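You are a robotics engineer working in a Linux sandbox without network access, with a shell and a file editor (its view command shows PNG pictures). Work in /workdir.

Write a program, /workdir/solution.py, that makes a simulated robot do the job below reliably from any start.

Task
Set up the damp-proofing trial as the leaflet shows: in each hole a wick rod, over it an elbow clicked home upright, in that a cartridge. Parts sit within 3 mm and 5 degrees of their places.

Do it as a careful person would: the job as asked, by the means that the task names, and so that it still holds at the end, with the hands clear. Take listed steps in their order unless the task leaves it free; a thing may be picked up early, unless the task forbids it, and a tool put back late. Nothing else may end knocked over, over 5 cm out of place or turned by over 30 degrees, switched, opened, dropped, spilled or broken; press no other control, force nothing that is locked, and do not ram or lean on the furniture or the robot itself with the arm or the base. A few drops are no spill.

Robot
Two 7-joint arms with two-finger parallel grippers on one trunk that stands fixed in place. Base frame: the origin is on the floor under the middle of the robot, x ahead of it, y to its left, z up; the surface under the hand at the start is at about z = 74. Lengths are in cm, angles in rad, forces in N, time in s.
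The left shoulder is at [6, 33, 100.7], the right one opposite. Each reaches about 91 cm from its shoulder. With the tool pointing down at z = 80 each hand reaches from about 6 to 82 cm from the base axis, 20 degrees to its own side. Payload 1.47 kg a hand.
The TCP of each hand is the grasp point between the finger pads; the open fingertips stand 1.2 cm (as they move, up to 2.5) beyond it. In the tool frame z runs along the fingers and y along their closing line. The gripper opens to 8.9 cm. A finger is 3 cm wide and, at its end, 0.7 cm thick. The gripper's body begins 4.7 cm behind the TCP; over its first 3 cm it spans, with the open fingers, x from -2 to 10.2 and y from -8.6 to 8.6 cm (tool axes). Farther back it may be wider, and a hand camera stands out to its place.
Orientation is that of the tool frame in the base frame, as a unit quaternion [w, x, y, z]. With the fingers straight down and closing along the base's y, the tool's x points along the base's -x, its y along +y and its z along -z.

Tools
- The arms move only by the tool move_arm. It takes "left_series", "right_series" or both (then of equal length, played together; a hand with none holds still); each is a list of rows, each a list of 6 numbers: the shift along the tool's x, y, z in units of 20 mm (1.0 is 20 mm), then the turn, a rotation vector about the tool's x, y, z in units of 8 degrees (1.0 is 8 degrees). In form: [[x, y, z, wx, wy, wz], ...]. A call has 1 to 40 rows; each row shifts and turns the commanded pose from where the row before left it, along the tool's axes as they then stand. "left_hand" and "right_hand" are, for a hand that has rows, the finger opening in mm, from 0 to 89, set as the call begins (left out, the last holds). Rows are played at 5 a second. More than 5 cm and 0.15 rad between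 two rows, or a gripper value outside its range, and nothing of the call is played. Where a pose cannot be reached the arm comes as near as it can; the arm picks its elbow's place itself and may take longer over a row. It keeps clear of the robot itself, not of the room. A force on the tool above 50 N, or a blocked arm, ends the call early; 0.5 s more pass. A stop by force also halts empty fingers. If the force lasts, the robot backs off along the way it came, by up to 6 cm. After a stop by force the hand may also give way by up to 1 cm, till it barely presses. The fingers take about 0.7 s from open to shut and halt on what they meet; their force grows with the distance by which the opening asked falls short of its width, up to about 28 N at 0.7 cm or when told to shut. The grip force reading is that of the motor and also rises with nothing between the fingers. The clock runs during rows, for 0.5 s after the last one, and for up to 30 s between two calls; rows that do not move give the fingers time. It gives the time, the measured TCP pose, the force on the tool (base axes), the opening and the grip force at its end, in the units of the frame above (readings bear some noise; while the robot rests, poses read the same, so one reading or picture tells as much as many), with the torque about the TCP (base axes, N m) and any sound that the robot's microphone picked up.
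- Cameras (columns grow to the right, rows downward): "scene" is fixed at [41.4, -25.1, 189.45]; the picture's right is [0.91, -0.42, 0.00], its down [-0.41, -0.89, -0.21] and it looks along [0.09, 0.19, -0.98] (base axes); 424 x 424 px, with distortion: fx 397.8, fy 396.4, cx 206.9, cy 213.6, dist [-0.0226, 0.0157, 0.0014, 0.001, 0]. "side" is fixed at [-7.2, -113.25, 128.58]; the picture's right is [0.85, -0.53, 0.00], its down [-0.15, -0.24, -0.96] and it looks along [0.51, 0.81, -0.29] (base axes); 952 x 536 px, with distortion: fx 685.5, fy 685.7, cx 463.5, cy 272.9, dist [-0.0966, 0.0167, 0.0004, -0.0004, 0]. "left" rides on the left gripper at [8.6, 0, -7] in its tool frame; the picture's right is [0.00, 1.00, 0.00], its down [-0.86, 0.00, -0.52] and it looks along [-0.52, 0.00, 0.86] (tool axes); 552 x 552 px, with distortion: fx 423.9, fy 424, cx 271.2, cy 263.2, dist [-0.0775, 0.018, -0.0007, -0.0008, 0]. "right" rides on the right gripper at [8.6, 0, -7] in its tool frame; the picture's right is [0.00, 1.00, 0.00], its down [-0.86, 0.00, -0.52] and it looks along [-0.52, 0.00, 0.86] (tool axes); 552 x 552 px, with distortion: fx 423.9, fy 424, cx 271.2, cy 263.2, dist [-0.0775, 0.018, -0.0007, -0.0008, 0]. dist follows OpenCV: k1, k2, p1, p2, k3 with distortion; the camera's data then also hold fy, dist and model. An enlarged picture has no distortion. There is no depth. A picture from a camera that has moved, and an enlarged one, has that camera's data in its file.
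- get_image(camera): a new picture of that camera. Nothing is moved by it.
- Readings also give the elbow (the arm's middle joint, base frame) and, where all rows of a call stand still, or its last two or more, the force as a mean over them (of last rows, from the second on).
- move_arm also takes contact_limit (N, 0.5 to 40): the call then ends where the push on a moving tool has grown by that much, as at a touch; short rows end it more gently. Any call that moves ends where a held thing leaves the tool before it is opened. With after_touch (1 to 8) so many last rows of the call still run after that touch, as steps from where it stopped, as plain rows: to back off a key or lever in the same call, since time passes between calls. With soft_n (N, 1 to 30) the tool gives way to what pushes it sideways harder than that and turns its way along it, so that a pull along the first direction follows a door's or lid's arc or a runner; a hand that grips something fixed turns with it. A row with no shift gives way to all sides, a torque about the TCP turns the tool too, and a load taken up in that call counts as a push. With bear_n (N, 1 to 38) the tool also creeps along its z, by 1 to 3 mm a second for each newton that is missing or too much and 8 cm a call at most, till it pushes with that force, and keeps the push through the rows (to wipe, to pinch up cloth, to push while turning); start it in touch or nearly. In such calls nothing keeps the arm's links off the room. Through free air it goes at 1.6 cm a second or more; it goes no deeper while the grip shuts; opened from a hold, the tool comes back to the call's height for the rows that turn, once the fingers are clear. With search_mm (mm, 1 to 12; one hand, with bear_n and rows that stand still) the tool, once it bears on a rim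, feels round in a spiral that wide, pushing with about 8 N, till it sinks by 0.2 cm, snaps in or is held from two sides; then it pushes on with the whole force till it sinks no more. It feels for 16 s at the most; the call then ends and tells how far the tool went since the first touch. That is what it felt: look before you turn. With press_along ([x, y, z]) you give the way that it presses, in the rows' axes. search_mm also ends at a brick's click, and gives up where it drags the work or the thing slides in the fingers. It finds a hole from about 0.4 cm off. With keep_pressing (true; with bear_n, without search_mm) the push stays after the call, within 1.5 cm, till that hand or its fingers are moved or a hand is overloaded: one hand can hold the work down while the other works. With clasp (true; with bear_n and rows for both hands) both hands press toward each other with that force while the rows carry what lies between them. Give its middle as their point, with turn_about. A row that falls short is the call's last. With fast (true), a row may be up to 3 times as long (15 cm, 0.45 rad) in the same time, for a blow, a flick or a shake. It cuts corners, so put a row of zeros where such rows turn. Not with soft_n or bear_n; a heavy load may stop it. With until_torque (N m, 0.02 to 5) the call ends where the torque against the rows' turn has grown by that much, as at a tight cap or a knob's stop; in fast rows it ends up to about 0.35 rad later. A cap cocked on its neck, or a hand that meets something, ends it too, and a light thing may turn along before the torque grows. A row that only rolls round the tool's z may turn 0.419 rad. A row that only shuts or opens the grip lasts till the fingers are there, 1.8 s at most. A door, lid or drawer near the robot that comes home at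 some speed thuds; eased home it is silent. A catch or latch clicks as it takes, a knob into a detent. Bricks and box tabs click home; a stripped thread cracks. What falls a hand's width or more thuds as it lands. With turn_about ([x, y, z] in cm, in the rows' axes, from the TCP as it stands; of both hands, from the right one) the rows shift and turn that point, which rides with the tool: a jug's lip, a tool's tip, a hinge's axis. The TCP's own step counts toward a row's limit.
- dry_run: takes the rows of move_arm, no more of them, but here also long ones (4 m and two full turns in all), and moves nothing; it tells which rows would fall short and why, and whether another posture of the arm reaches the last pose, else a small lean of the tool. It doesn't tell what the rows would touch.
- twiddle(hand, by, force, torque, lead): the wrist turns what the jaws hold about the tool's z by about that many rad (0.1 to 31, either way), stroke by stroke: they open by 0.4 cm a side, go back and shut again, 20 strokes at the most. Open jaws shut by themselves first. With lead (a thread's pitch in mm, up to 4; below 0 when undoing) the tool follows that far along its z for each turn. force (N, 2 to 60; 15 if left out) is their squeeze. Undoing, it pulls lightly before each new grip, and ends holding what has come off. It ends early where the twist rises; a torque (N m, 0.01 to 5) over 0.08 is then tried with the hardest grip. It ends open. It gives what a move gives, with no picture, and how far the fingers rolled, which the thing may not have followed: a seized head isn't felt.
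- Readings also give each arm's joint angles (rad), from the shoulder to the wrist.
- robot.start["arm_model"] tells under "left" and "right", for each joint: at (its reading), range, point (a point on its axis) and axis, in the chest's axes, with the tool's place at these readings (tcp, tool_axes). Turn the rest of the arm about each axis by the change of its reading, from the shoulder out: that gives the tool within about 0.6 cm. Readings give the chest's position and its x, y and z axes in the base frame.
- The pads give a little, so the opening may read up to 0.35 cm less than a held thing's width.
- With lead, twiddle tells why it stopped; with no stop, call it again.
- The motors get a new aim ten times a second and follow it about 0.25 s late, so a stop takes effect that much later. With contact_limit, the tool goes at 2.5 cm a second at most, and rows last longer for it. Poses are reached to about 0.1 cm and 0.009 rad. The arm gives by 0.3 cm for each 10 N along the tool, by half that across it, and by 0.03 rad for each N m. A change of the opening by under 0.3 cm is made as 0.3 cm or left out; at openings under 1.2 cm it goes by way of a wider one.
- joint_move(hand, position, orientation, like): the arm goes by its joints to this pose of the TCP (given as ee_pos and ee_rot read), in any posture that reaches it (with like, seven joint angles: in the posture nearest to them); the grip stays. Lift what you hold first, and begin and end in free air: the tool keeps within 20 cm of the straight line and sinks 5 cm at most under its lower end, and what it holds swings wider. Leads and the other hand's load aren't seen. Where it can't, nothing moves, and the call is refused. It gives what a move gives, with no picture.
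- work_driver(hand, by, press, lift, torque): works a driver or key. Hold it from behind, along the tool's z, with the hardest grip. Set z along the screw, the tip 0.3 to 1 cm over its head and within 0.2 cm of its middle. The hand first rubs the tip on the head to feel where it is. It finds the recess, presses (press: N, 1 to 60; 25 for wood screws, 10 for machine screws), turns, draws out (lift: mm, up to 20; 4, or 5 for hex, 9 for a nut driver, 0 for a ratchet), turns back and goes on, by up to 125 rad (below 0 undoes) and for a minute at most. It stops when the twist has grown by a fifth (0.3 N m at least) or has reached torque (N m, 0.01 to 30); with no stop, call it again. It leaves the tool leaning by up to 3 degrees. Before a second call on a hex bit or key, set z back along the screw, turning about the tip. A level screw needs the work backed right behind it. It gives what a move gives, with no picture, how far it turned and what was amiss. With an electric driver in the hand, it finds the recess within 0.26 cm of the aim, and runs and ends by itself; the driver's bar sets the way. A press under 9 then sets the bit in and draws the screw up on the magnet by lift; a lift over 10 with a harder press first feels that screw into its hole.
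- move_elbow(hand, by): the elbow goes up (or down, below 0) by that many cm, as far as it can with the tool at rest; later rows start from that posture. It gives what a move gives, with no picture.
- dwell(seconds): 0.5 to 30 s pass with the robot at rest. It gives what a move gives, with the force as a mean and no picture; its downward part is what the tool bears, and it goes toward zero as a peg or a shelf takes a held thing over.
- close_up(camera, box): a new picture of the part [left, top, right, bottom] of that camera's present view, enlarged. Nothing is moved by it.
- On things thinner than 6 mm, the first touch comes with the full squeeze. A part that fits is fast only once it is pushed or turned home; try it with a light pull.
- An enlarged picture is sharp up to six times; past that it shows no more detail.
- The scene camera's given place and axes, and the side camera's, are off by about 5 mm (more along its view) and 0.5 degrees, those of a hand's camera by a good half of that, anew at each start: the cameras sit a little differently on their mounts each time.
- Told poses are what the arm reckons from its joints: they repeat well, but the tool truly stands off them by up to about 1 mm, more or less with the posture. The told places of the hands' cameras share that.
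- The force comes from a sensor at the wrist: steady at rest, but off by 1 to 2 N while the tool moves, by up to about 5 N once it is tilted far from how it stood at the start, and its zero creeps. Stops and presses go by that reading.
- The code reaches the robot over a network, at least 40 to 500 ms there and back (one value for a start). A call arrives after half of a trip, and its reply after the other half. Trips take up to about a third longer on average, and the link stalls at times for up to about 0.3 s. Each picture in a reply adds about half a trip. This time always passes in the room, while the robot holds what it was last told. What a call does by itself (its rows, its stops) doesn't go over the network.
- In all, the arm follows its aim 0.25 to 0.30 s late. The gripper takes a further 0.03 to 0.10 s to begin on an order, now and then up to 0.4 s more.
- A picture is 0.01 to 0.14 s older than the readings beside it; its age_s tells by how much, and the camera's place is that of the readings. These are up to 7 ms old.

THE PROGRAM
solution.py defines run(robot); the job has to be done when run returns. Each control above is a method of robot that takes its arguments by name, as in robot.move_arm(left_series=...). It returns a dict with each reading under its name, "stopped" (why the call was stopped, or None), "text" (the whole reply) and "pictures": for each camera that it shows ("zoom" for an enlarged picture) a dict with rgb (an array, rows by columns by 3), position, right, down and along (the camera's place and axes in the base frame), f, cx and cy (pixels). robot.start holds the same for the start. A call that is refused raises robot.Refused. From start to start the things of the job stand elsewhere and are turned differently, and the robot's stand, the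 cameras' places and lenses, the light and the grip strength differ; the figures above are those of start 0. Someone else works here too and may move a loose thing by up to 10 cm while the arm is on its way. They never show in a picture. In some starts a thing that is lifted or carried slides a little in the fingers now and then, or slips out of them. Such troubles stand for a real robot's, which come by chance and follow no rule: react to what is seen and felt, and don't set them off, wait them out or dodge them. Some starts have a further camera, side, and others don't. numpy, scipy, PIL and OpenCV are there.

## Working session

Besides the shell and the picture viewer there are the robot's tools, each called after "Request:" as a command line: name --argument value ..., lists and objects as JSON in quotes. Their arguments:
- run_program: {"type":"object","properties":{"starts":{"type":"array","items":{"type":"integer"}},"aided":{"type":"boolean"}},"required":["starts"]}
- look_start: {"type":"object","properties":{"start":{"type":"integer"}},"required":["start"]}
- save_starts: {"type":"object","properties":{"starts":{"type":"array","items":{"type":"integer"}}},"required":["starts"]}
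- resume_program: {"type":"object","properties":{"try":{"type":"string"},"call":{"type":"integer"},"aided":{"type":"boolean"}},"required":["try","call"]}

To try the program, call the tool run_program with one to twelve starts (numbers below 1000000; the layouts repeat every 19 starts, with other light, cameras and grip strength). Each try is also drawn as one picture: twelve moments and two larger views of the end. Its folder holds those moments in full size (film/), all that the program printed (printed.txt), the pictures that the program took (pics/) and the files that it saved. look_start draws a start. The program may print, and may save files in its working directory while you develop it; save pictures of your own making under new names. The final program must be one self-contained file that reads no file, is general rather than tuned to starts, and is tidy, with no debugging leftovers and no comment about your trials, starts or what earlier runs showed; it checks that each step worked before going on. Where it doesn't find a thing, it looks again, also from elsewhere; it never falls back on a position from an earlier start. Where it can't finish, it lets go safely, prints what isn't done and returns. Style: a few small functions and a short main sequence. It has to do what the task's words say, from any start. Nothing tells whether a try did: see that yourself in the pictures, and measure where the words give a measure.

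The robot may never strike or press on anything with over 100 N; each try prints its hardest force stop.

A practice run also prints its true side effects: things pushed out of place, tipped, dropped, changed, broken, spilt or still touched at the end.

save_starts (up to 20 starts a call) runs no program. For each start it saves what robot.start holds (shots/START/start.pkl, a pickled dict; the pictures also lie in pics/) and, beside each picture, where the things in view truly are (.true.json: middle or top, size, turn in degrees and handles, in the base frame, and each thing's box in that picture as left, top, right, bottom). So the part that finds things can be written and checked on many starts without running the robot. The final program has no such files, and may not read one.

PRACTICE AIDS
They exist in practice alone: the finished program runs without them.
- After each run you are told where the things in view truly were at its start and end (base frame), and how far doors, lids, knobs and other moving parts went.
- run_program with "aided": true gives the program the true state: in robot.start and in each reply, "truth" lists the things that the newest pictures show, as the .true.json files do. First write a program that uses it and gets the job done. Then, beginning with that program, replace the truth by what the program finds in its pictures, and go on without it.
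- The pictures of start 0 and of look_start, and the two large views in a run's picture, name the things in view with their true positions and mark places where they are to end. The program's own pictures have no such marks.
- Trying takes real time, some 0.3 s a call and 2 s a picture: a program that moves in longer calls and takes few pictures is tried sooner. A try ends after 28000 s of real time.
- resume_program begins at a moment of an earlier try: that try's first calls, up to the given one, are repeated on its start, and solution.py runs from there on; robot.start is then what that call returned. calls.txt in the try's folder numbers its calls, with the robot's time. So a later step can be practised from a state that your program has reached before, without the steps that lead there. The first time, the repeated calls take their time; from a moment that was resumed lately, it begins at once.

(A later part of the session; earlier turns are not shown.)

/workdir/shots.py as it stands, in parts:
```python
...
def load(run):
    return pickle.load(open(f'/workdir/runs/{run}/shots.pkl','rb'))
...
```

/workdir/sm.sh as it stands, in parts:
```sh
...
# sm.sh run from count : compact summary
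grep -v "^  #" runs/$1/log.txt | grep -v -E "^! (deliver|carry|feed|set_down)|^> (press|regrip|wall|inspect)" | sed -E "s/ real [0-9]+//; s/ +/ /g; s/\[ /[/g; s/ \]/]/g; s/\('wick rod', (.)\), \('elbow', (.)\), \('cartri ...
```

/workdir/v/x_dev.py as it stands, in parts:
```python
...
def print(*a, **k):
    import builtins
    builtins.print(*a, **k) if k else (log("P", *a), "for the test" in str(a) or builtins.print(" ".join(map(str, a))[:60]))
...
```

Request:
run_program --starts '[38,39,40,41,42,43,44,45,46,47,48,49]'

```text
start 38: the program ran to its end; ended at 949 s after 568 calls; force stops 0; side effects: none; picture: runs/027_start38/film.png
truly, at the start (base frame, cm): wick rod middle [41.5, 13.2, 76.0], turned -88.0 degrees; fluid cartridge middle [70.7, -39.0, 81.2], turned 169.0 degrees; wick rod middle [41.7, 8.7, 76.0], turned -88.0 degrees; fluid cartridge middle [54.7, -19.8, 81.2], turned -169.0 degrees; wick rod middle [41.8, 4.4, 76.0], turned -88.0 degrees; fluid cartridge middle [53.9, -1.0, 81.2], turned 83.0 degrees; wick rod middle [41.9, -0.1, 76.0], turned -88.0 degrees; fluid cartridge middle [48.8, -45.1, 81.2], turned 31.0 degrees; wick rod middle [42.0, -4.6, 76.0], turned -88.0 degrees; fluid cartridge middle [71.8, -30.5, 81.2], turned 113.0 degrees; feed elbow middle [49.7, 45.7, 76.5], turned -114.0 degrees; feed elbow middle [41.3, 24.6, 76.5], turned -83.0 degrees; feed elbow middle [41.2, 33.1, 76.5], turned -67.0 degrees; feed elbow middle [58.9, 40.8, 76.5], turned -81.0 degrees; feed elbow middle [55.1, 22.8, 76.5], turned -72.0 degrees; wick rest middle [41.8, 4.3, 74.9], turned -88.0 degrees
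truly, at the end (base frame, cm): wick rod middle [63.8, -17.0, 80.9], turned -90.0 degrees; fluid cartridge middle [56.3, -17.0, 89.5], turned -161.0 degrees; wick rod middle [63.8, 23.0, 80.9], turned -90.0 degrees; fluid cartridge middle [56.3, -7.0, 89.4], turned -154.0 degrees; wick rod middle [63.7, 13.0, 80.9], turned -90.0 degrees; fluid cartridge middle [56.4, 22.9, 89.5], turned 118.0 degrees; wick rod middle [63.8, 3.0, 80.9], turned -90.0 degrees; fluid cartridge middle [56.3, 3.1, 89.5], turned 76.0 degrees; wick rod middle [63.8, -7.0, 80.9], turned -90.0 degrees; fluid cartridge middle [56.4, 13.0, 89.5], turned 160.0 degrees; feed elbow middle [58.5, -17.0, 82.3], turned -90.0 degrees; feed elbow middle [58.5, 13.0, 82.3], turned -90.0 degrees; feed elbow middle [58.5, 3.0, 82.3], turned -90.0 degrees; feed elbow middle [58.5, -7.0, 82.3], turned -90.0 degrees; feed elbow middle [58.5, 23.0, 82.3], turned -90.0 degrees
Setback: the elbow has slid too far in the fingers

start 39: the program ran to its end; ended at 940 s after 504 calls; force stops 0; side effects: none; picture: runs/027_start39/film.png
truly, at the start (base frame, cm): wick rod middle [30.9, 29.1, 76.0], turned -74.0 degrees; fluid cartridge middle [27.3, -25.9, 81.2], turned 77.0 degrees; wick rod middle [32.1, 24.7, 76.0], turned -74.0 degrees; fluid cartridge middle [44.6, 1.1, 81.2], turned -161.0 degrees; wick rod middle [33.3, 20.5, 76.0], turned -74.0 degrees; fluid cartridge middle [44.8, -22.1, 81.6], turned -89.0 degrees; wick rod middle [34.5, 16.2, 76.0], turned -74.0 degrees; fluid cartridge middle [41.4, -30.4, 81.2], turned 124.0 degrees; wick rod middle [35.7, 11.9, 76.0], turned -74.0 degrees; fluid cartridge middle [44.8, -11.1, 81.2], turned -66.0 degrees; feed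 elbow middle [34.4, 58.0, 76.5], turned -63.0 degrees; feed elbow middle [30.9, 46.2, 76.5], turned -95.0 degrees; feed elbow middle [38.8, 36.8, 76.5], turned -106.0 degrees; feed elbow middle [44.8, 51.1, 76.5], turned -86.0 degrees; feed elbow middle [40.4, 45.6, 76.5], turned -97.0 degrees; wick rest middle [33.3, 20.5, 74.9], turned -74.0 degrees
truly, at the end (base frame, cm): wick rod middle [53.8, -7.0, 80.9], turned -89.0 degrees; fluid cartridge middle [46.3, 33.0, 89.4], turned 152.0 degrees; wick rod middle [53.8, 3.0, 80.9], turned -90.0 degrees; fluid cartridge middle [46.4, -7.0, 89.5], turned -176.0 degrees; wick rod middle [53.8, 23.0, 80.9], turned -90.0 degrees; fluid cartridge middle [46.2, 22.9, 89.5], turned -44.0 degrees; wick rod middle [53.8, 33.0, 80.9], turned 90.0 degrees; fluid cartridge middle [46.4, 13.0, 89.5], turned 169.0 degrees; wick rod middle [53.7, 13.0, 80.9], turned -90.0 degrees; fluid cartridge middle [46.4, 3.0, 89.5], turned -51.0 degrees; feed elbow middle [48.5, -7.0, 82.3], turned -90.0 degrees; feed elbow middle [48.5, 33.0, 82.3], turned -90.0 degrees; feed elbow middle [48.5, 23.0, 82.3], turned -90.0 degrees; feed elbow middle [48.5, 13.0, 82.3], turned -90.0 degrees; feed elbow middle [48.5, 3.0, 82.3], turned -90.0 degrees

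start 40: the program ran to its end; ended at 1088 s after 595 calls; force stops 0; side effects: none; picture: runs/027_start40/film.png
truly, at the start (base frame, cm): wick rod middle [39.4, 14.7, 76.0], turned -101.0 degrees; fluid cartridge middle [43.2, -14.8, 81.2], turned 63.0 degrees; wick rod middle [38.5, 10.3, 76.0], turned -101.0 degrees; fluid cartridge middle [35.2, -17.4, 81.2], turned -39.0 degrees; wick rod middle [37.7, 6.0, 76.0], turned -101.0 degrees; fluid cartridge middle [68.4, -9.2, 81.2], turned -88.0 degrees; wick rod middle [36.8, 1.6, 76.0], turned -101.0 degrees; fluid cartridge middle [45.1, -8.3, 76.1], turned 91.0 degrees; wick rod middle [35.9, -2.8, 76.0], turned -101.0 degrees; fluid cartridge middle [46.3, -41.0, 81.2], turned -60.0 degrees; feed elbow middle [45.1, 49.6, 76.5], turned -111.0 degrees; feed elbow middle [37.8, 37.7, 76.5], turned -74.0 degrees; feed elbow middle [41.2, 25.9, 76.5], turned -99.0 degrees; feed elbow middle [58.8, 41.0, 76.5], turned -73.0 degrees; feed elbow middle [49.4, 32.0, 76.5], turned -102.0 degrees; wick rest middle [37.7, 5.9, 74.9], turned -101.0 degrees
truly, at the end (base frame, cm): wick rod middle [58.8, -17.0, 80.9], turned -90.0 degrees; fluid cartridge middle [51.3, 13.0, 89.5], turned 76.0 degrees; wick rod middle [58.8, -7.0, 80.9], turned -90.0 degrees; fluid cartridge middle [51.3, -7.0, 89.5], turned -39.0 degrees; wick rod middle [58.7, 3.0, 80.9], turned -90.0 degrees; fluid cartridge middle [51.3, 23.0, 89.5], turned -44.0 degrees; wick rod middle [58.8, 13.0, 80.9], turned -90.0 degrees; fluid cartridge middle [51.2, -17.1, 89.5], turned 161.0 degrees; wick rod middle [58.7, 23.0, 80.9], turned -90.0 degrees; fluid cartridge middle [51.3, 3.0, 89.5], turned -15.0 degrees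; feed elbow middle [53.5, -17.0, 82.3], turned -90.0 degrees; feed elbow middle [53.5, 3.0, 82.3], turned -90.0 degrees; feed elbow middle [53.5, 13.0, 82.3], turned -90.0 degrees; feed elbow middle [53.5, -7.0, 82.3], turned -90.0 degrees; feed elbow middle [53.5, 23.0, 82.3], turned -90.0 degrees
Setback: the elbow has slid too far in the fingers

start 41: the program ran to its end; ended at 1077 s after 565 calls; force stops 0; side effects: none; picture: runs/027_start41/film.png
truly, at the start (base frame, cm): wick rod middle [45.6, 12.4, 76.0], turned -92.0 degrees; fluid cartridge middle [55.8, 6.8, 81.2], turned 33.0 degrees; wick rod middle [45.4, 7.9, 76.0], turned -92.0 degrees; fluid cartridge middle [46.2, -14.4, 81.2], turned 8.0 degrees; wick rod middle [45.2, 3.5, 76.0], turned -92.0 degrees; fluid cartridge middle [53.5, -11.4, 81.2], turned -6.0 degrees; wick rod middle [45.1, -1.0, 76.0], turned -92.0 degrees; fluid cartridge middle [44.6, -31.9, 81.2], turned 90.0 degrees; wick rod middle [44.9, -5.5, 76.0], turned -92.0 degrees; fluid cartridge middle [65.7, -17.4, 81.2], turned 33.0 degrees; feed elbow middle [50.8, 58.6, 76.5], turned -60.0 degrees; feed elbow middle [40.5, 49.4, 76.5], turned -116.0 degrees; feed elbow middle [40.8, 36.3, 76.5], turned -103.0 degrees; feed elbow middle [64.6, 54.5, 76.5], turned -77.0 degrees; feed elbow middle [60.1, 44.4, 76.5], turned -76.0 degrees; cartridge block middle [54.0, -23.0, 75.4], turned -90.0 degrees
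truly, at the end (base frame, cm): wick rod middle [63.8, -7.0, 80.9], turned -90.0 degrees; fluid cartridge middle [56.3, 23.0, 89.5], turned 47.0 degrees; wick rod middle [63.8, 3.0, 80.9], turned -90.0 degrees; fluid cartridge middle [56.3, 3.0, 89.5], turned 23.0 degrees; wick rod middle [63.8, 23.0, 80.9], turned -90.0 degrees; fluid cartridge middle [56.3, -7.0, 89.5], turned -6.0 degrees; wick rod middle [63.7, 33.0, 80.9], turned -90.0 degrees; fluid cartridge middle [56.2, 33.0, 89.5], turned 150.0 degrees; wick rod middle [63.8, 13.0, 80.9], turned -90.0 degrees; fluid cartridge middle [56.3, 13.0, 89.5], turned 3.0 degrees; feed elbow middle [58.5, 23.0, 82.3], turned -90.0 degrees; feed elbow middle [58.5, 33.0, 82.3], turned -90.0 degrees; feed elbow middle [58.5, 13.0, 82.3], turned -90.0 degrees; feed elbow middle [58.5, 3.0, 82.3], turned -90.0 degrees; feed elbow middle [58.5, -7.0, 82.3], turned -90.0 degrees
Setback: the elbow has slid too far in the fingers

start 42: the program ran to its end; ended at 989 s after 608 calls; force stops 0; side effects: none; picture: runs/027_start42/film.png
truly, at the start (base frame, cm): wick rod middle [46.4, 22.3, 76.0], turned -88.0 degrees; fluid cartridge middle [76.2, -36.6, 81.2], turned -133.0 degrees; wick rod middle [46.5, 17.8, 76.0], turned -88.0 degrees; fluid cartridge middle [56.3, -38.9, 81.2], turned -24.0 degrees; wick rod middle [46.7, 13.5, 76.0], turned -88.0 degrees; fluid cartridge middle [60.3, 1.0, 81.2], turned 36.0 degrees; wick rod middle [46.8, 9.0, 76.0], turned -88.0 degrees; fluid cartridge middle [51.6, -13.1, 81.2], turned 24.0 degrees; wick rod middle [47.0, 4.5, 76.0], turned -88.0 degrees; fluid cartridge middle [60.0, -12.2, 81.2], turned 69.0 degrees; feed elbow middle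 [46.0, 49.3, 76.5], turned -61.0 degrees; feed elbow middle [58.1, 29.2, 76.5], turned -53.0 degrees; feed elbow middle [48.0, 38.0, 76.5], turned -83.0 degrees; feed elbow middle [63.4, 49.5, 76.5], turned -61.0 degrees; feed elbow middle [63.5, 41.5, 76.5], turned -98.0 degrees; wick rest middle [46.7, 13.4, 74.9], turned -88.0 degrees
truly, at the end (base frame, cm): wick rod middle [68.8, -2.0, 80.9], turned -90.0 degrees; fluid cartridge middle [61.3, 18.0, 89.5], turned -88.0 degrees; wick rod middle [68.8, -12.0, 80.9], turned -90.0 degrees; fluid cartridge middle [61.4, 8.1, 89.5], turned 11.0 degrees; wick rod middle [68.8, 8.0, 80.9], turned -90.0 degrees; fluid cartridge middle [61.3, 28.0, 89.4], turned 50.0 degrees; wick rod middle [68.8, 18.0, 80.9], turned -90.0 degrees; fluid cartridge middle [61.3, -1.9, 89.5], turned 43.0 degrees; wick rod middle [68.8, 28.0, 80.9], turned -90.0 degrees; fluid cartridge middle [61.4, -11.9, 89.5], turned 68.0 degrees; feed elbow middle [63.5, 8.0, 82.3], turned -90.0 degrees; feed elbow middle [63.5, 28.0, 82.3], turned -90.0 degrees; feed elbow middle [63.5, -2.0, 82.3], turned -90.0 degrees; feed elbow middle [63.5, 18.0, 82.3], turned -90.0 degrees; feed elbow middle [63.5, -12.0, 82.3], turned -90.0 degrees
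Setback: it found no way there; nothing moved
Setback: stopped in row 18 (right hand): the held thing left

start 43: the program ran to its end; ended at 888 s after 508 calls; force stops 0; side effects: none; picture: runs/027_start43/film.png
truly, at the start (base frame, cm): wick rod middle [42.4, 27.0, 76.0], turned -100.0 degrees; fluid cartridge middle [39.0, -10.1, 81.2], turned 49.0 degrees; wick rod middle [41.6, 22.6, 76.0], turned -100.0 degrees; fluid cartridge middle [63.9, -36.7, 81.2], turned -156.0 degrees; wick rod middle [40.9, 18.3, 76.0], turned -100.0 degrees; fluid cartridge middle [67.2, -21.9, 81.2], turned 86.0 degrees; wick rod middle [40.1, 13.9, 76.0], turned -100.0 degrees; fluid cartridge middle [47.3, -42.7, 81.2], turned -12.0 degrees; wick rod middle [39.3, 9.4, 76.0], turned -100.0 degrees; fluid cartridge middle [48.7, -2.6, 81.2], turned -80.0 degrees; feed elbow middle [47.5, 52.8, 76.5], turned -95.0 degrees; feed elbow middle [37.3, 42.0, 76.5], turned -90.0 degrees; feed elbow middle [38.4, 36.6, 76.5], turned -101.0 degrees; feed elbow middle [58.6, 42.3, 76.5], turned -117.0 degrees; feed elbow middle [49.3, 37.3, 76.5], turned -105.0 degrees; wick rest middle [40.9, 18.2, 74.9], turned -100.0 degrees
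truly, at the end (base frame, cm): wick rod middle [58.8, -12.0, 80.9], turned 90.0 degrees; fluid cartridge middle [51.2, 28.0, 89.5], turned 64.0 degrees; wick rod middle [58.8, -2.0, 80.9], turned -90.0 degrees; fluid cartridge middle [51.4, -1.9, 89.5], turned -111.0 degrees; wick rod middle [58.7, 8.0, 80.9], turned -91.0 degrees; fluid cartridge middle [51.4, 8.0, 89.5], turned 116.0 degrees; wick rod middle [58.8, 18.0, 80.9], turned -90.0 degrees; fluid cartridge middle [51.4, -12.0, 89.5], turned 33.0 degrees; wick rod middle [58.8, 28.0, 80.9], turned -90.0 degrees; fluid cartridge middle [51.4, 18.1, 89.5], turned -65.0 degrees; feed elbow middle [53.5, 28.0, 82.3], turned -90.0 degrees; feed elbow middle [53.5, -2.0, 82.3], turned -90.0 degrees; feed elbow middle [53.5, 8.0, 82.3], turned -90.0 degrees; feed elbow middle [53.5, -12.0, 82.3], turned -90.0 degrees; feed elbow middle [53.5, 18.0, 82.3], turned -90.0 degrees

start 44: the program ran to its end; ended at 816 s after 483 calls; force stops 0; side effects: none; picture: runs/027_start44/film.png
truly, at the start (base frame, cm): wick rod middle [39.9, 21.8, 76.0], turned -122.0 degrees; fluid cartridge middle [26.2, -35.0, 81.2], turned -172.0 degrees; wick rod middle [37.6, 18.0, 76.0], turned -122.0 degrees; fluid cartridge middle [66.9, -20.2, 81.2], turned 36.0 degrees; wick rod middle [35.3, 14.3, 76.0], turned -122.0 degrees; fluid cartridge middle [68.5, -34.8, 81.2], turned 27.0 degrees; wick rod middle [32.9, 10.5, 76.0], turned -122.0 degrees; fluid cartridge middle [55.2, -26.9, 81.2], turned 23.0 degrees; wick rod middle [30.5, 6.7, 76.0], turned -122.0 degrees; fluid cartridge middle [42.3, -18.1, 81.2], turned 153.0 degrees; feed elbow middle [43.9, 45.8, 76.5], turned -82.0 degrees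; feed elbow middle [30.0, 36.4, 76.5], turned -93.0 degrees; feed elbow middle [29.8, 30.2, 76.5], turned -80.0 degrees; feed elbow middle [51.6, 40.3, 76.5], turned -96.0 degrees; feed elbow middle [40.7, 35.0, 76.5], turned -102.0 degrees; wick rest middle [35.2, 14.2, 74.9], turned -122.0 degrees
truly, at the end (base frame, cm): wick rod middle [53.8, -17.0, 80.9], turned -90.0 degrees; fluid cartridge middle [46.3, 3.1, 89.5], turned -127.0 degrees; wick rod middle [53.8, 23.0, 80.9], turned 90.0 degrees; fluid cartridge middle [46.3, 23.1, 89.5], turned 81.0 degrees; wick rod middle [53.7, 13.0, 80.9], turned -90.0 degrees; fluid cartridge middle [46.4, -16.8, 89.5], turned 58.0 degrees; wick rod middle [53.7, 3.0, 80.9], turned -90.0 degrees; fluid cartridge middle [46.3, 13.1, 89.5], turned 68.0 degrees; wick rod middle [53.8, -7.0, 80.9], turned -90.0 degrees; fluid cartridge middle [46.3, -7.0, 89.4], turned 168.0 degrees; feed elbow middle [48.5, -17.0, 82.3], turned -90.0 degrees; feed elbow middle [48.5, -7.0, 82.3], turned -90.0 degrees; feed elbow middle [48.5, 23.0, 82.3], turned -90.0 degrees; feed elbow middle [48.5, 3.0, 82.3], turned -90.0 degrees; feed elbow middle [48.5, 13.0, 82.3], turned -90.0 degrees; cartridge block middle [44.3, -33.8, 75.4], turned -90.0 degrees

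start 45: the program ran to its end; ended at 960 s after 561 calls; force stops 0; side effects: none; picture: runs/027_start45/film.png
truly, at the start (base frame, cm): wick rod middle [35.8, 13.7, 76.0], turned -72.0 degrees; fluid cartridge middle [29.0, -31.3, 81.2], turned 14.0 degrees; wick rod middle [37.2, 9.4, 76.0], turned -72.0 degrees; fluid cartridge middle [66.4, -5.4, 81.2], turned -33.0 degrees; wick rod middle [38.6, 5.3, 76.0], turned -72.0 degrees; fluid cartridge middle [32.1, -16.7, 81.2], turned -84.0 degrees; wick rod middle [39.9, 1.0, 76.0], turned -72.0 degrees; fluid cartridge middle [78.7, -28.2, 81.2], turned 1.0 degrees; wick rod middle [41.3, -3.3, 76.0], turned -72.0 degrees; fluid cartridge middle [39.6, -19.7, 81.2], turned -178.0 degrees; feed elbow middle [30.5, 44.6, 76.5], turned -116.0 degrees; feed elbow middle [42.5, 27.5, 76.5], turned -87.0 degrees; feed elbow middle [32.2, 35.4, 76.5], turned -113.0 degrees; feed elbow middle [55.8, 35.7, 76.5], turned -94.0 degrees; feed elbow middle [46.6, 36.3, 76.5], turned -83.0 degrees; wick rest middle [38.6, 5.2, 74.9], turned -72.0 degrees
truly, at the end (base frame, cm): wick rod middle [53.8, 23.0, 80.9], turned -90.0 degrees; fluid cartridge middle [46.4, 13.0, 89.5], turned 59.0 degrees; wick rod middle [53.8, 13.0, 80.9], turned -90.0 degrees; fluid cartridge middle [46.3, 23.0, 89.7], turned -18.0 degrees; wick rod middle [53.8, -17.0, 80.9], turned -90.0 degrees; fluid cartridge middle [46.3, -7.0, 89.5], turned -69.0 degrees; wick rod middle [53.8, 3.0, 80.9], turned -90.0 degrees; fluid cartridge middle [46.4, -17.0, 89.5], turned 17.0 degrees; wick rod middle [53.8, -7.0, 80.9], turned -90.0 degrees; fluid cartridge middle [46.3, 3.0, 89.5], turned -163.0 degrees;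 feed elbow middle [48.5, 13.0, 82.3], turned -90.0 degrees; feed elbow middle [48.5, 23.0, 82.3], turned -90.0 degrees; feed elbow middle [48.5, 3.0, 82.3], turned -90.0 degrees; feed elbow middle [48.5, -17.0, 82.3], turned -90.0 degrees; feed elbow middle [48.5, -7.0, 82.3], turned -90.0 degrees
Setback: the elbow has slid too far in the fingers

start 46: the program ran to its end; ended at 936 s after 563 calls; force stops 0; side effects: none; picture: runs/027_start46/film.png
truly, at the start (base frame, cm): wick rod middle [35.9, 6.6, 76.0], turned -82.0 degrees; fluid cartridge middle [65.8, -49.3, 81.2], turned -50.0 degrees; wick rod middle [36.5, 2.2, 76.0], turned -82.0 degrees; fluid cartridge middle [72.6, -30.4, 81.2], turned 55.0 degrees; wick rod middle [37.1, -2.2, 76.0], turned -82.0 degrees; fluid cartridge middle [48.7, -7.2, 81.2], turned -47.0 degrees; wick rod middle [37.8, -6.6, 76.0], turned -82.0 degrees; fluid cartridge middle [46.8, -50.3, 81.2], turned -140.0 degrees; wick rod middle [38.5, -11.1, 76.0], turned -82.0 degrees; fluid cartridge middle [35.3, -47.7, 81.2], turned -11.0 degrees; feed elbow middle [46.1, 40.0, 76.5], turned -63.0 degrees; feed elbow middle [35.6, 30.4, 76.5], turned -104.0 degrees; feed elbow middle [39.9, 17.4, 76.5], turned -114.0 degrees; feed elbow middle [50.0, 33.0, 76.5], turned -89.0 degrees; feed elbow middle [49.2, 19.1, 76.5], turned -79.0 degrees; wick rest middle [37.2, -2.2, 74.9], turned -82.0 degrees
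truly, at the end (base frame, cm): wick rod middle [58.7, 18.0, 80.9], turned -90.0 degrees; fluid cartridge middle [51.1, -21.8, 89.5], turned -89.0 degrees; wick rod middle [58.8, 8.0, 80.9], turned -90.0 degrees; fluid cartridge middle [51.3, 18.0, 89.4], turned 100.0 degrees; wick rod middle [58.8, -2.0, 80.9], turned -90.0 degrees; fluid cartridge middle [51.3, 8.0, 89.5], turned -8.0 degrees; wick rod middle [58.8, -22.0, 80.9], turned -90.0 degrees; fluid cartridge middle [51.2, -12.1, 89.5], turned -96.0 degrees; wick rod middle [58.8, -12.0, 80.9], turned -90.0 degrees; fluid cartridge middle [51.2, -1.9, 89.5], turned 50.0 degrees; feed elbow middle [53.5, -2.0, 82.3], turned -90.0 degrees; feed elbow middle [53.5, -22.0, 82.3], turned -90.0 degrees; feed elbow middle [53.5, 8.0, 82.3], turned -90.0 degrees; feed elbow middle [53.5, -12.0, 82.3], turned -90.0 degrees; feed elbow middle [53.5, 18.0, 82.3], turned -90.0 degrees
Setback: stopped in row 23 (left hand): the held thing left 
Setback: stopped in row 13 (right hand): the held thing left

start 47: the program ran to its end; ended at 892 s after 552 calls; force stops 0; side effects: none; picture: runs/027_start47/film.png
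truly, at the start (base frame, cm): wick rod middle [43.5, 33.3, 76.0], turned -101.0 degrees; fluid cartridge middle [59.5, -36.1, 81.2], turned 6.0 degrees; wick rod middle [42.7, 28.9, 76.0], turned -101.0 degrees; fluid cartridge middle [52.5, -5.1, 81.2], turned 9.0 degrees; wick rod middle [41.8, 24.6, 76.0], turned -101.0 degrees; fluid cartridge middle [46.5, -34.6, 81.2], turned 1.0 degrees; wick rod middle [41.0, 20.2, 76.0], turned -101.0 degrees; fluid cartridge middle [61.6, -17.5, 81.2], turned 31.0 degrees; wick rod middle [40.1, 15.8, 76.0], turned -101.0 degrees; fluid cartridge middle [41.5, -13.9, 81.2], turned 171.0 degrees; feed elbow middle [54.6, 54.3, 76.5], turned -98.0 degrees; feed elbow middle [43.5, 48.0, 76.5], turned -120.0 degrees; feed elbow middle [41.5, 40.7, 76.5], turned -72.0 degrees; feed elbow middle [63.0, 45.4, 76.5], turned -60.0 degrees; feed elbow middle [54.9, 37.8, 76.5], turned -100.0 degrees; wick rest middle [41.8, 24.6, 74.9], turned -101.0 degrees
truly, at the end (base frame, cm): wick rod middle [63.8, -7.0, 80.9], turned 90.0 degrees; fluid cartridge middle [56.4, 3.0, 89.5], turned 49.0 degrees; wick rod middle [63.8, 3.0, 80.9], turned 90.0 degrees; fluid cartridge middle [56.4, 23.1, 89.5], turned 38.0 degrees; wick rod middle [63.8, 13.0, 80.9], turned 90.0 degrees; fluid cartridge middle [56.4, 32.9, 89.5], turned 61.0 degrees; wick rod middle [63.8, 23.0, 80.9], turned -90.0 degrees; fluid cartridge middle [56.3, 13.1, 89.5], turned 16.0 degrees; wick rod middle [63.8, 33.0, 80.9], turned -90.0 degrees; fluid cartridge middle [56.4, -7.0, 89.5], turned 171.0 degrees; feed elbow middle [58.5, 3.0, 82.3], turned -90.0 degrees; feed elbow middle [58.5, 13.0, 82.3], turned -90.0 degrees; feed elbow middle [58.5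, 23.0, 82.3], turned -90.0 degrees; feed elbow middle [58.5, -7.0, 82.3], turned -90.0 degrees; feed elbow middle [58.5, 33.0, 82.3], turned -90.0 degrees

start 48: the program ran to its end; ended at 1016 s after 563 calls; force stops 0; side effects: none; picture: runs/027_start48/film.png
truly, at the start (base frame, cm): wick rod middle [41.2, 29.3, 76.0], turned -89.0 degrees; fluid cartridge middle [77.4, -12.0, 81.2], turned -129.0 degrees; wick rod middle [41.3, 24.8, 76.0], turned -89.0 degrees; fluid cartridge middle [55.5, 23.3, 81.2], turned -158.0 degrees; wick rod middle [41.4, 20.4, 76.0], turned -89.0 degrees; fluid cartridge middle [76.1, 3.1, 81.2], turned 83.0 degrees; wick rod middle [41.4, 15.9, 76.0], turned -89.0 degrees; fluid cartridge middle [55.9, 12.4, 81.2], turned 114.0 degrees; wick rod middle [41.5, 11.4, 76.0], turned -89.0 degrees; fluid cartridge middle [54.1, -29.1, 81.2], turned -103.0 degrees; feed elbow middle [45.9, 62.0, 76.5], turned -119.0 degrees; feed elbow middle [43.8, 38.4, 76.5], turned -118.0 degrees; feed elbow middle [43.7, 48.1, 76.5], turned -89.0 degrees; feed elbow middle [66.5, 59.6, 76.5], turned -120.0 degrees; feed elbow middle [54.9, 46.1, 76.5], turned -73.0 degrees; cartridge block middle [54.0, -18.0, 75.4], turned -90.0 degrees
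truly, at the end (base frame, cm): wick rod middle [63.8, 38.0, 80.9], turned 90.0 degrees; fluid cartridge middle [56.4, -2.0, 89.5], turned -115.0 degrees; wick rod middle [63.8, -2.0, 80.9], turned -90.0 degrees; fluid cartridge middle [56.4, 18.1, 89.5], turned -159.0 degrees; wick rod middle [63.8, 8.0, 80.9], turned -90.0 degrees; fluid cartridge middle [56.3, 37.9, 89.5], turned 113.0 degrees; wick rod middle [63.8, 18.0, 80.9], turned -90.0 degrees; fluid cartridge middle [56.4, 8.0, 89.5], turned 113.0 degrees; wick rod middle [63.8, 28.0, 80.9], turned -90.0 degrees; fluid cartridge middle [56.2, 28.0, 89.5], turned -58.0 degrees; feed elbow middle [58.5, 28.0, 82.3], turned -90.0 degrees; feed elbow middle [58.5, 38.0, 82.3], turned -90.0 degrees; feed elbow middle [58.5, 18.0, 82.3], turned -90.0 degrees; feed elbow middle [58.5, -2.0, 82.3], turned -90.0 degrees; feed elbow middle [58.5, 8.0, 82.3], turned -90.0 degrees
Setback: no room at the cartridge

start 49: the program ran to its end; ended at 943 s after 560 calls; force stops 0; side effects: none; picture: runs/027_start49/film.png
truly, at the start (base frame, cm): wick rod middle [24.7, 14.0, 76.0], turned -82.0 degrees; fluid cartridge middle [38.6, -9.3, 81.2], turned -104.0 degrees; wick rod middle [25.3, 9.6, 76.0], turned -82.0 degrees; fluid cartridge middle [46.8, -45.9, 81.2], turned -175.0 degrees; wick rod middle [25.9, 5.3, 76.0], turned -82.0 degrees; fluid cartridge middle [32.1, -46.3, 81.2], turned -40.0 degrees; wick rod middle [26.5, 0.8, 76.0], turned -82.0 degrees; fluid cartridge middle [63.8, -29.9, 81.2], turned 46.0 degrees; wick rod middle [27.2, -3.6, 76.0], turned -82.0 degrees; fluid cartridge middle [37.1, -23.0, 81.2], turned 143.0 degrees; feed elbow middle [37.0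, 45.5, 76.5], turned -112.0 degrees; feed elbow middle [34.2, 39.2, 76.5], turned -78.0 degrees; feed elbow middle [27.1, 27.8, 76.5], turned -70.0 degrees; feed elbow middle [49.7, 36.2, 76.5], turned -73.0 degrees; feed elbow middle [40.1, 33.4, 76.5], turned -93.0 degrees; cartridge block middle [39.0, -38.0, 75.4], turned -90.0 degrees
truly, at the end (base frame, cm): wick rod middle [48.8, -22.0, 80.9], turned 90.0 degrees; fluid cartridge middle [41.3, -22.0, 89.5], turned 163.0 degrees; wick rod middle [48.8, -12.0, 80.9], turned -90.0 degrees; fluid cartridge middle [41.4, -2.0, 89.5], turned -116.0 degrees; wick rod middle [48.8, -2.0, 80.9], turned -90.0 degrees; fluid cartridge middle [41.3, 8.0, 89.5], turned 38.0 degrees; wick rod middle [48.8, 8.0, 80.9], turned -90.0 degrees; fluid cartridge middle [41.4, 18.1, 89.6], turned 91.0 degrees; wick rod middle [48.8, 18.0, 80.9], turned -90.0 degrees; fluid cartridge middle [41.4, -12.0, 89.5], turned 158.0 degrees; feed elbow middle [43.5, -2.0, 82.3], turned -90.0 degrees; feed elbow middle [43.5, -12.0, 82.3], turned -90.0 degrees; feed elbow middle [43.5, 18.0, 82.3], turned -90.0 degrees; feed elbow middle [43.5, 8.0, 82.3], turned -90.0 degrees; feed elbow middle [43.5, -22.0, 82.3], turned -90.0 degrees; cartridge block middle [39.0, -38.0, 75.4], turned -90.0 degrees
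Setback: stopped in row 19 (right hand): the held thing left
Setback: no room at the elbow
Setback: stopped (left hand): the held thing left the tool;
```

```bash
cd /workdir && ls runs/027_start38 && cat walls.py && for s in $(seq 38 49); do echo "--- $s"; grep -E "^(P |END|! )" runs/027_start$s/log.txt | cut -c1-170; done
```

```text
calls.txt
film
film.png
log.txt
pics
printed.txt
shots.pkl
solution.py
W={0: (60.875, 3), 1: (50.875, 13), 2: (55.875, 3), 3: (60.875, 13), 4: (65.875, 8), 5: (55.875, 8), 6: (50.875, 3), 7: (50.875, 3), 8: (55.875, -2), 9: (60.875, 13), 10: (60.875, 18), 11: (45.875, -2), 12: (50.875, 13), 13: (45.875, 13), 14: (55.875, -2), 15: (50.875, 3), 16: (55.875, 8), 17: (60.875, 8), 18: (55.875, -2)}
--- 38
! feed: the elbow has slid too far in the fingers
! deliver: the elbow has slid too far in the fingers
P Setback: the elbow has slid too far in the fingers
END t949 real 908 cpu 90
--- 39
END t940 real 886 cpu 81
--- 40
! feed: the elbow has slid too far in the fingers
! deliver: the elbow has slid too far in the fingers
P Setback: the elbow has slid too far in the fingers
END t1087 real 983 cpu 81
--- 41
! feed: the elbow has slid too far in the fingers
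! deliver: the elbow has slid too far in the fingers
P Setback: the elbow has slid too far in the fingers
END t1077 real 965 cpu 80
--- 42
! take: it found no way there; nothing moved
P Setback: it found no way there; nothing moved
! carry: stopped in row 18 (right hand): the held thing left the tool; the commanded pose is now the measured one
! deliver: stopped in row 18 (right hand): the held thing left the tool; the commanded pose is now the measured one
P Setback: stopped in row 18 (right hand): the held thing left the tool; the commanded pose is now the measured one
END t989 real 900 cpu 81
--- 43
END t888 real 846 cpu 82
--- 44
END t816 real 800 cpu 75
--- 45
! feed: the elbow has slid too far in the fingers
! deliver: the elbow has slid too far in the fingers
P Setback: the elbow has slid too far in the fingers
END t960 real 883 cpu 78
--- 46
! carry: stopped in row 23 (left hand): the held thing left the tool; the commanded pose is now the measured one
! deliver: stopped in row 23 (left hand): the held thing left the tool; the commanded pose is now the measured one
P Setback: stopped in row 23 (left hand): the held thing left the tool; the commanded pose is now the measured one
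! carry: stopped in row 13 (right hand): the held thing left the tool; the commanded pose is now the measured one
! deliver: stopped in row 13 (right hand): the held thing left the tool; the commanded pose is now the measured one
P Setback: stopped in row 13 (right hand): the held thing left the tool; the commanded pose is now the measured one
END t936 real 881 cpu 86
--- 47
END t892 real 869 cpu 90
--- 48
! check_pick: no room at the cartridge
! take: no room at the cartridge
P Setback: no room at the cartridge
END t1016 real 927 cpu 80
--- 49
! carry: stopped in row 19 (right hand): the held thing left the tool; the commanded pose is now the measured one
! deliver: stopped in row 19 (right hand): the held thing left the tool; the commanded pose is now the measured one
P Setback: stopped in row 19 (right hand): the held thing left the tool; the commanded pose is now the measured one
! check_pick: no room at the elbow
! take: no room at the elbow
P Setback: no room at the elbow
! carry: stopped (left hand): the held thing left the tool; the commanded pose is now the measured one
! deliver: stopped (left hand): the held thing left the tool; the commanded pose is now the measured one
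P Setback: stopped (left hand): the held thing left the tool; the commanded pose is now the measured one
END t943 real 922 cpu 105
```

View /workdir/runs/027_start46/film.png

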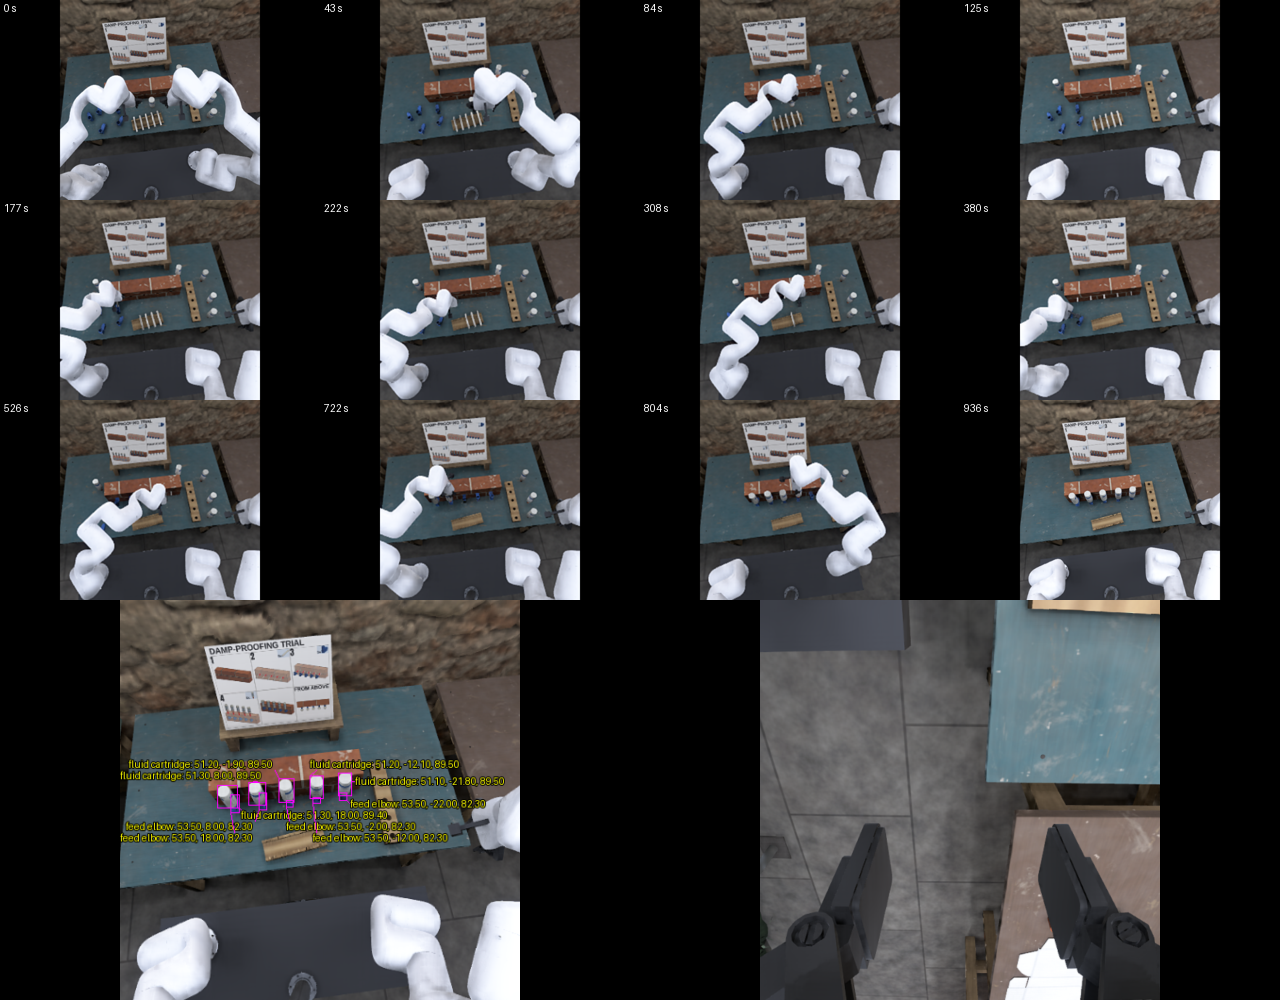

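```bash
cd /workdir; for s in 44 45 46; do echo "--- $s"; grep -E "^(== .*cartridge.*-> [0-4] |> inspect|> regrip|> push)" runs/027_start$s/log.txt | awk '/cartridge/{c=1} c' | sed -E 's/ real [0-9]+//; s/ +/ /g' | cut -c1-150; done
```

```text
--- 44
== t588 right cartridge at [ 66.95 -20.31 81.24] -> 4 grip 2 [-165. -15. 0.] [-119.8 -15. -0.1] open 6.2 6.2
> inspect off [ 0.09 -0.03 0.06] [-0.51 0.58 0. ] est [46.42 22.96 89.49]
== t636 right cartridge at [ 55.21 -26.99 81.24] -> 3 grip 0 [90. -0. 0.] [135. -0. 0.1] open 6.2 6.2
> inspect off [-0.03 -0.07 0.03] [-0.01 -0.45 0. ] est [46.3 12.92 89.47]
== t680 right cartridge at [ 26.2 -35.15 81.24] -> 2 grip 0 [-150. 0. 0.] [-105. 0.1 0. ] open 6.2 6.2
> inspect off [0.07 0.06 0.04] [-1.02 0.29 -0. ] est [46.4 3.05 89.49]
== t722 right cartridge at [ 43.16 -46.94 81.24] -> 1 grip 0 [-164.7 0. -0. ] [-105. 0.1 0. ] open 6.2 6.2
> inspect off [ 0.07 -0.09 0.02] [0.06 0.06 0. ] est [46.4 -7.1 89.48]
== t762 right cartridge at [ 68.56 -34.89 81.24] -> 0 grip 0 [45. -0. -0.] [75. -0.1 -0. ] open 6.2 6.2
> inspect off [0.02 0.03 0.07] [-1.03 0.14 -0.02] est [ 46.35 -16.98 89.55]
--- 45
== t713 left cartridge at [66.59 -5.39 81.23] -> 4 grip 2 [150. -15. 0.] [165.3 -14.9 0. ] open 6.2 6.2
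> inspect off [-0.02 -0.04 0.18] [ 0.12 0.25 -0. ] est [46.11 23.09 89.65]
== t773 right cartridge at [ 29.17 -31.32 81.23] -> 3 grip 0 [-60. 0. 0.] [-14.7 -0.1 -0. ] open 6.2 6.2
> inspect off [ 0.04 -0.02 0.01] [ 0.26 0.38 -0. ] est [46.43 12.98 89.51]
== t815 right cartridge at [ 39.37 -47.14 81.24] -> 2 grip 0 [90.5 0. -0. ] [150.1 0. -0. ] open 6.2 6.2
> inspect off [ 0.01 0.05 -0.02] [0.22 0.05 0. ] est [46.41 3.04 89.47]
== t864 right cartridge at [ 49.4 -48.89 81.23] -> 1 grip 0 [90.5 0. 0. ] [150.1 0. -0. ] open 6.2 6.2
> inspect off [-0.06 0.08 0.01] [ 0.07 -0.13 -0. ] est [46.35 -6.93 89.5 ]
== t908 right cartridge at [ 78.98 -28.23 81.24] -> 0 grip 2 [180. -15. 0.] [-164.9 -15. -0. ] open 5.2 6.2
> inspect off [-0.01 0.05 -0.03] [-0.29 0.71 0. ] est [ 46.41 -16.96 89.46]
--- 46
== t582 right cartridge at [ 72.78 -30.58 81.24] -> 4 grip 2 [-180. -15. 0.] [-135.2 -15. -0. ] open 6.2 6.2
> inspect off [ 0.09 0.16 -0.04] [0.5 0.04 0.01] est [51.47 18.11 89.5 ]
== t640 left cartridge at [67.93 31.89 81.24] -> 3 grip 0 [105.4 -0. 0. ] [74.8 0. -0. ] open 6.2 6.2
== t690 left cartridge at [40.87 19.33 81.24] -> 3 grip 0 [150. 0. 0.] [149.9 0.1 -0. ] open 6.2 6.2
> inspect off [0.02 0. 0.02] [0.32 0.63 0. ] est [51.23 7.98 89.43]
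== t738 right cartridge at [ 35.39 -47.78 81.23] -> 2 grip 0 [90. -0. -0.] [149.9 0.1 -0. ] open 6.2 6.2
> inspect off [ 0.09 0.09 -0. ] [ 0.03 -0.73 0.01] est [51.41 -1.95 89.53]
== t779 right cartridge at [ 47. -50.5 81.24] -> 1 grip 0 [-150. 0. 0.] [-105.2 -0. 0. ] open 6.2 6.2
> inspect off [0.06 0.08 0. ] [ 0.45 -0.58 -0.01] est [ 51.36 -11.96 89.53]
== t821 right cartridge at [ 66.11 -49.6 81.24] -> 0 grip 0 [45. -0. 0.] [74.8 0. -0. ] open 6.2 6.2
== t870 right cartridge at [ 45.54 -46.38 76.1 ] -> 0 grip 8 [160.7 -30. -0. ] [119.8 60. -0. ] open 5.2 6.2
> push True
> inspect off [0. 0. 0.] [0. 0. 0.] est [ 51.27 -22.04 89.52]
```

```bash
cd /workdir && cat shots.py; cat src/c_view.py | sed -n 60,143p; grep -n "CARTRIDGE\|ELBOW\|HOLES\|^WALL\|MOUTHS" src/b_shapes.py
```

```text
import pickle,glob,cv2,numpy as np,build,dbg,mont
S=build.module(); np.set_printoptions(precision=2,suppress=True,linewidth=220)
K={k.name:k for k in (S.rod,S.elbow,S.cartridge,S.rest,S.rack)}
def load(run):
    return pickle.load(open(f'/workdir/runs/{run}/shots.pkl','rb'))
def view(e,links=2):
    p=dict(e['pic']); p['rgb']=cv2.imdecode(p['rgb'],1)
    v=S.View(p,S.camera_pose(p)@e['err'],e['cast']); v.hidden=v.cover(S.fingers(e['gap'],S.PADS+S.LINKS[:links]),e['pose'],3); return v
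def bench(e):
    b=S.Bench(e['state']['wall'],e['state']['table'])
    for n,P,h,sf in e['state']['things']:
        t=S.Thing(K[n],P,sf); t.hole=h; b.things.append(t)
    return b
        return self.pose[:3, 3] + ray * (height - self.pose[2, 3]) / min(ray[2], -0.05)

    def read(self, image, pixels, outside=0):
        """An image's values at an array of pixels."""
        pixels = np.asarray(pixels, np.float32)
        return cv2.remap(np.asarray(image, np.float32), pixels[..., 0], pixels[..., 1], cv2.INTER_LINEAR,
                         borderValue=(outside,) * 3)

    def cover(self, shape, pose, grow=0):
        """The pixels that a shape covers."""
        mask = np.zeros(self.hidden.shape, np.uint8)
        for solid in shape:
            hull = cv2.convexHull(np.round(self.project(place(pose, solid.corners))).astype(np.int32))
            cv2.fillConvexPoly(mask, hull, 1)
            if grow:
                cv2.polylines(mask, [hull], True, 1, 2 * grow)
        return mask > 0

    def outline(self, solid, pose):
        """Points along a solid's outline, with their outward directions in the picture."""
        corners = place(pose, solid.corners)
        pixels = self.project(corners)
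        order = cv2.convexHull(pixels.astype(np.float32), returnPoints=False)[:, 0]
        sides = pixels[np.roll(order, -1)] - pixels[order]
        lengths = np.linalg.norm(sides, axis=1) + 1e-6
        along = np.arange(1.5, lengths.sum(), max(3, lengths.sum() / 500))
        side = np.searchsorted(np.cumsum(lengths), along)
        rest = ((np.cumsum(lengths)[side] - along) / lengths[side])[:, None]
        points = rest * corners[order][side] + (1 - rest) * corners[np.roll(order, -1)][side]
        return points, sides[side][:, ::-1] * (1, -1) / lengths[side, None]

    def edges(self, shape, pose, reach, hidden):
        """For the visible outline points: point, direction, distance to the picture's edge, its strength."""
        steps = np.arange(-reach - 2, reach + 2.1, 0.5)
        found = [np.zeros((0, 7))]
        for solid in shape:
            points, normals = self.outline(solid, pose)
            if not len(points):
                continue
            pixels = self.project(points)[:, None] + steps[:, None] * normals[:, None]
            covered = self.cover([other for other in shape if other is not solid], pose)
            seen = self.read(hidden, pixels, 1)[:, 2 * reach:2 * reach + 9].max(1) < 0.5
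            seen &= self.read(covered, pixels)[:, 2 * reach + 7] < 0.5
            if self.blockers:
                rays = points + np.linspace(0.03, 0.6, 20)[:, None, None] * (self.pose[:3, 3] - points)
                seen &= gaps(*self.blockers, rays.reshape(-1, 3)).reshape(20, -1).min(0) > 0.04
            colour, rgb = self.read(self.colours[solid.colour], pixels), self.read(self.rgb, pixels)
            drop = np.clip(colour[:, :-8] - colour[:, 8:], 0, 1) * (self.read(hidden, pixels, 1)[:, 4:-4] < 0.5)
            slope = np.linalg.norm(rgb[:, 5:-3] - rgb[:, 3:-5], axis=2)
            score = drop * slope * np.exp(-(steps[4:-4] / reach) ** 2)
            best = score.argmax(1)
            near = (np.abs(np.arange(score.shape[1]) - best[:, None]) <= 3) * slope ** 3 + 1e-9
            strength = drop[np.arange(len(best)), best] * ramp(slope[np.arange(len(best)), best], 2, 8)
            found.append(np.c_[points, normals, near @ steps[4:-4] / near.sum(1), strength][seen])
        return np.split(np.vstack(found), [3, 5, 6], axis=1)


def fit(shapes, pose, views, freedom, pivot=None, reaches=(10, 6, 4, 3, 3)):
    """Move shapes until their outlines lie on the pictures' edges; gives the pose and the share that does.

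    The freedom tells how far they may shift along and turn about the pivot's axes. Views come with hidden pixels.
    """
    pivot = frame(pose[:3, 3]) if pivot is None else pivot
    scale, moved, share = np.r_[freedom[:3], np.radians(freedom[3:])], np.zeros(6), 0.0
    for reach in reaches:
        now = pivot @ twist(moved * scale) @ inverse(pivot) @ pose
        rows = []
        for (view, hidden), shape in itertools.product(views, shapes):
            points, normals, offsets, strengths = view.edges(shape, now, reach, hidden)
            local = place(inverse(view.pose), points)
            pull = np.c_[normals, -np.sum(normals * local[:, :2], 1) / local[:, 2]] * view.lens[0, 0] / local[:, 2:]
            pull = pull @ view.pose[:3, :3].T @ pivot[:3, :3]
            rows.append(np.c_[pull, np.cross(place(inverse(pivot), points), pull), offsets, strengths])
        rows = np.vstack(rows)
        if len(rows) < 10:
            return pose, 0.0
        slopes, offsets, strengths = rows[:, :6] * scale, rows[:, 6], rows[:, 7]
        step = np.zeros(6)
        for width in np.geomspace(reach, reach / 4, 6):
            weighted = slopes.T * strengths / (1 + ((offsets - slopes @ step) / width) ** 2) ** 2 / reach
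            step = np.linalg.solve(weighted @ slopes + np.eye(6), weighted @ offsets - moved)
        moved += step
        share = float(np.mean((np.abs(offsets - slopes @ step) < 2) & (strengths > 0.25)))
    return pivot @ twist(moved * scale) @ inverse(pivot) @ pose, share
56:ELBOW = [box((-1.355, 4.65), (-1.17, 1.17), (-1.16, 1.16), "blue"),
59:CARTRIDGE = [drum(frame(), [(3.3, 1.1), (4.28, 2.1), (14.24, 2.1), (14.47, 1.93)], "label"),
67:WALL = [box((0.1, 10.3), (-27.62, 27.62), (0, 14), "red")]
69:HOLES = [shift(0, y, 7) for y in (-20, -10, 0, 10, 20)]
70:MOUTHS = [[drum(hole @ shift(0.19, 0, 0.09) @ spin("y", 85.5), [(0, 1.09), (0.01, 1.09)], "dark")] for hole in HOLES]
```

```bash
cd /workdir && cat > t45.py <<'E'
import glob,pickle,numpy as np,collections,walls
np.set_printoptions(precision=3,suppress=True,linewidth=200)
by=collections.defaultdict(list); el=[]
for f in sorted(glob.glob('runs/0[12][0-9]_start*/shots.pkl')):
    run=f.split('/')[1]
    if int(run[:3])<18: continue
    st=int(run.split('start')[1])%19; fx,cy=walls.W[st]
    try: sh=pickle.load(open(f,'rb'))
    except Exception: continue
    seen={}
    for e in sh:
        if e['why']!='inspect' or not e['truth']: continue
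        for t in e['truth']:
            if t['name']=='fluid cartridge' and 89.2<t['centre'][2]<90:
                h=round((t['centre'][1]-cy)/10); seen[h]=(t,e)
    for h,(t,e) in seen.items():
        by[t['tilt']].append((t['centre'][0]-(fx-4.65),t['centre'][1]-cy-10*h,t['centre'][2]))
print(t)
for k in sorted(by): a=np.array(by[k]); print('tilt',k,len(a),a.mean(0),a.std(0))
E
python3 t45.py; grep -h "^> wall" runs/027_*/log.txt | sed -E 's/ +/ /g' | head -30
```

```text
{'name': 'fluid cartridge', 'centre': [51.2, -22.0, 89.5], 'size': [4.2, 4.2, 14.5], 'yaw': -20.0, 'tilt': 1, 'foot_top_z': [82.2, 96.8]}
tilt 0 87 [ 0.058 -0.016 89.471] [0.041 0.043 0.045]
tilt 1 69 [ 0.087 -0.003 89.507] [0.073 0.056 0.049]
tilt 3 2 [ 0.325  0.05  89.5  ] [0.05 0.05 0.  ]
> wall right [60.94 3.09 73.96] [-0.04 0.01 0.09] False
> wall left [60.81 2.94 73.92] [ 0. 0.03 -0.08] False
> wall right [50.94 12.99 73.98] [-0.01 0.03 0.04] False
> wall left [50.96 13.03 74. ] [-0.06 0.03 0.09] False
> wall right [55.94 2.88 73.85] [-0.05 0.05 -0.11] False
> wall left [55.88 3.01 74. ] [ 0.01 0.06 -0.02] False
> wall right [61. 13.03 74. ] [ 0.04 0.03 -0.09] False
> wall left [60.89 12.95 73.99] [-0.03 0.01 0.02] False
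> wall right [65.95 8.02 73.91] [-0.03 0.01 0.07] False
> wall left [65.87 8.01 73.91] [-0.04 0.09 -0.02] False
> wall right [55.94 7.98 74.03] [-0.02 0.06 0.01] False
> wall left [55.9 8.06 73.9 ] [0.03 0.07 0.06] False
> wall right [50.98 2.97 74. ] [-0.08 0.02 0. ] False
> wall left [50.89 3.13 73.91] [0.02 0.05 0.17] False
> wall right [51.05 3. 74.04] [0.01 0.02 0.05] False
> wall left [50.86 3.16 74. ] [0.01 0.06 0.28] False
> wall right [55.98 -2.05 74.08] [ 0.03 -0.01 -0.16] False
> wall left [55.84 -2.01 73.95] [ 0.03 0.04 -0.05] False
> wall right [60.93 13.02 74.12] [0.01 0.02 0.04] False
> wall left [60.91 12.9 73.93] [-0.03 0.05 -0.11] False
> wall right [60.98 17.94 74.06] [ 0.06 0.05 -0.09] False
> wall left [60.87 17.92 73.94] [-0.01 -0.01 -0.01] False
> wall left [45.83 -2.11 73.96] [-0.06 0.09 -0.12] False
> wall right [45.98 -2.13 74.02] [-0.02 0.04 -0.18] False
```

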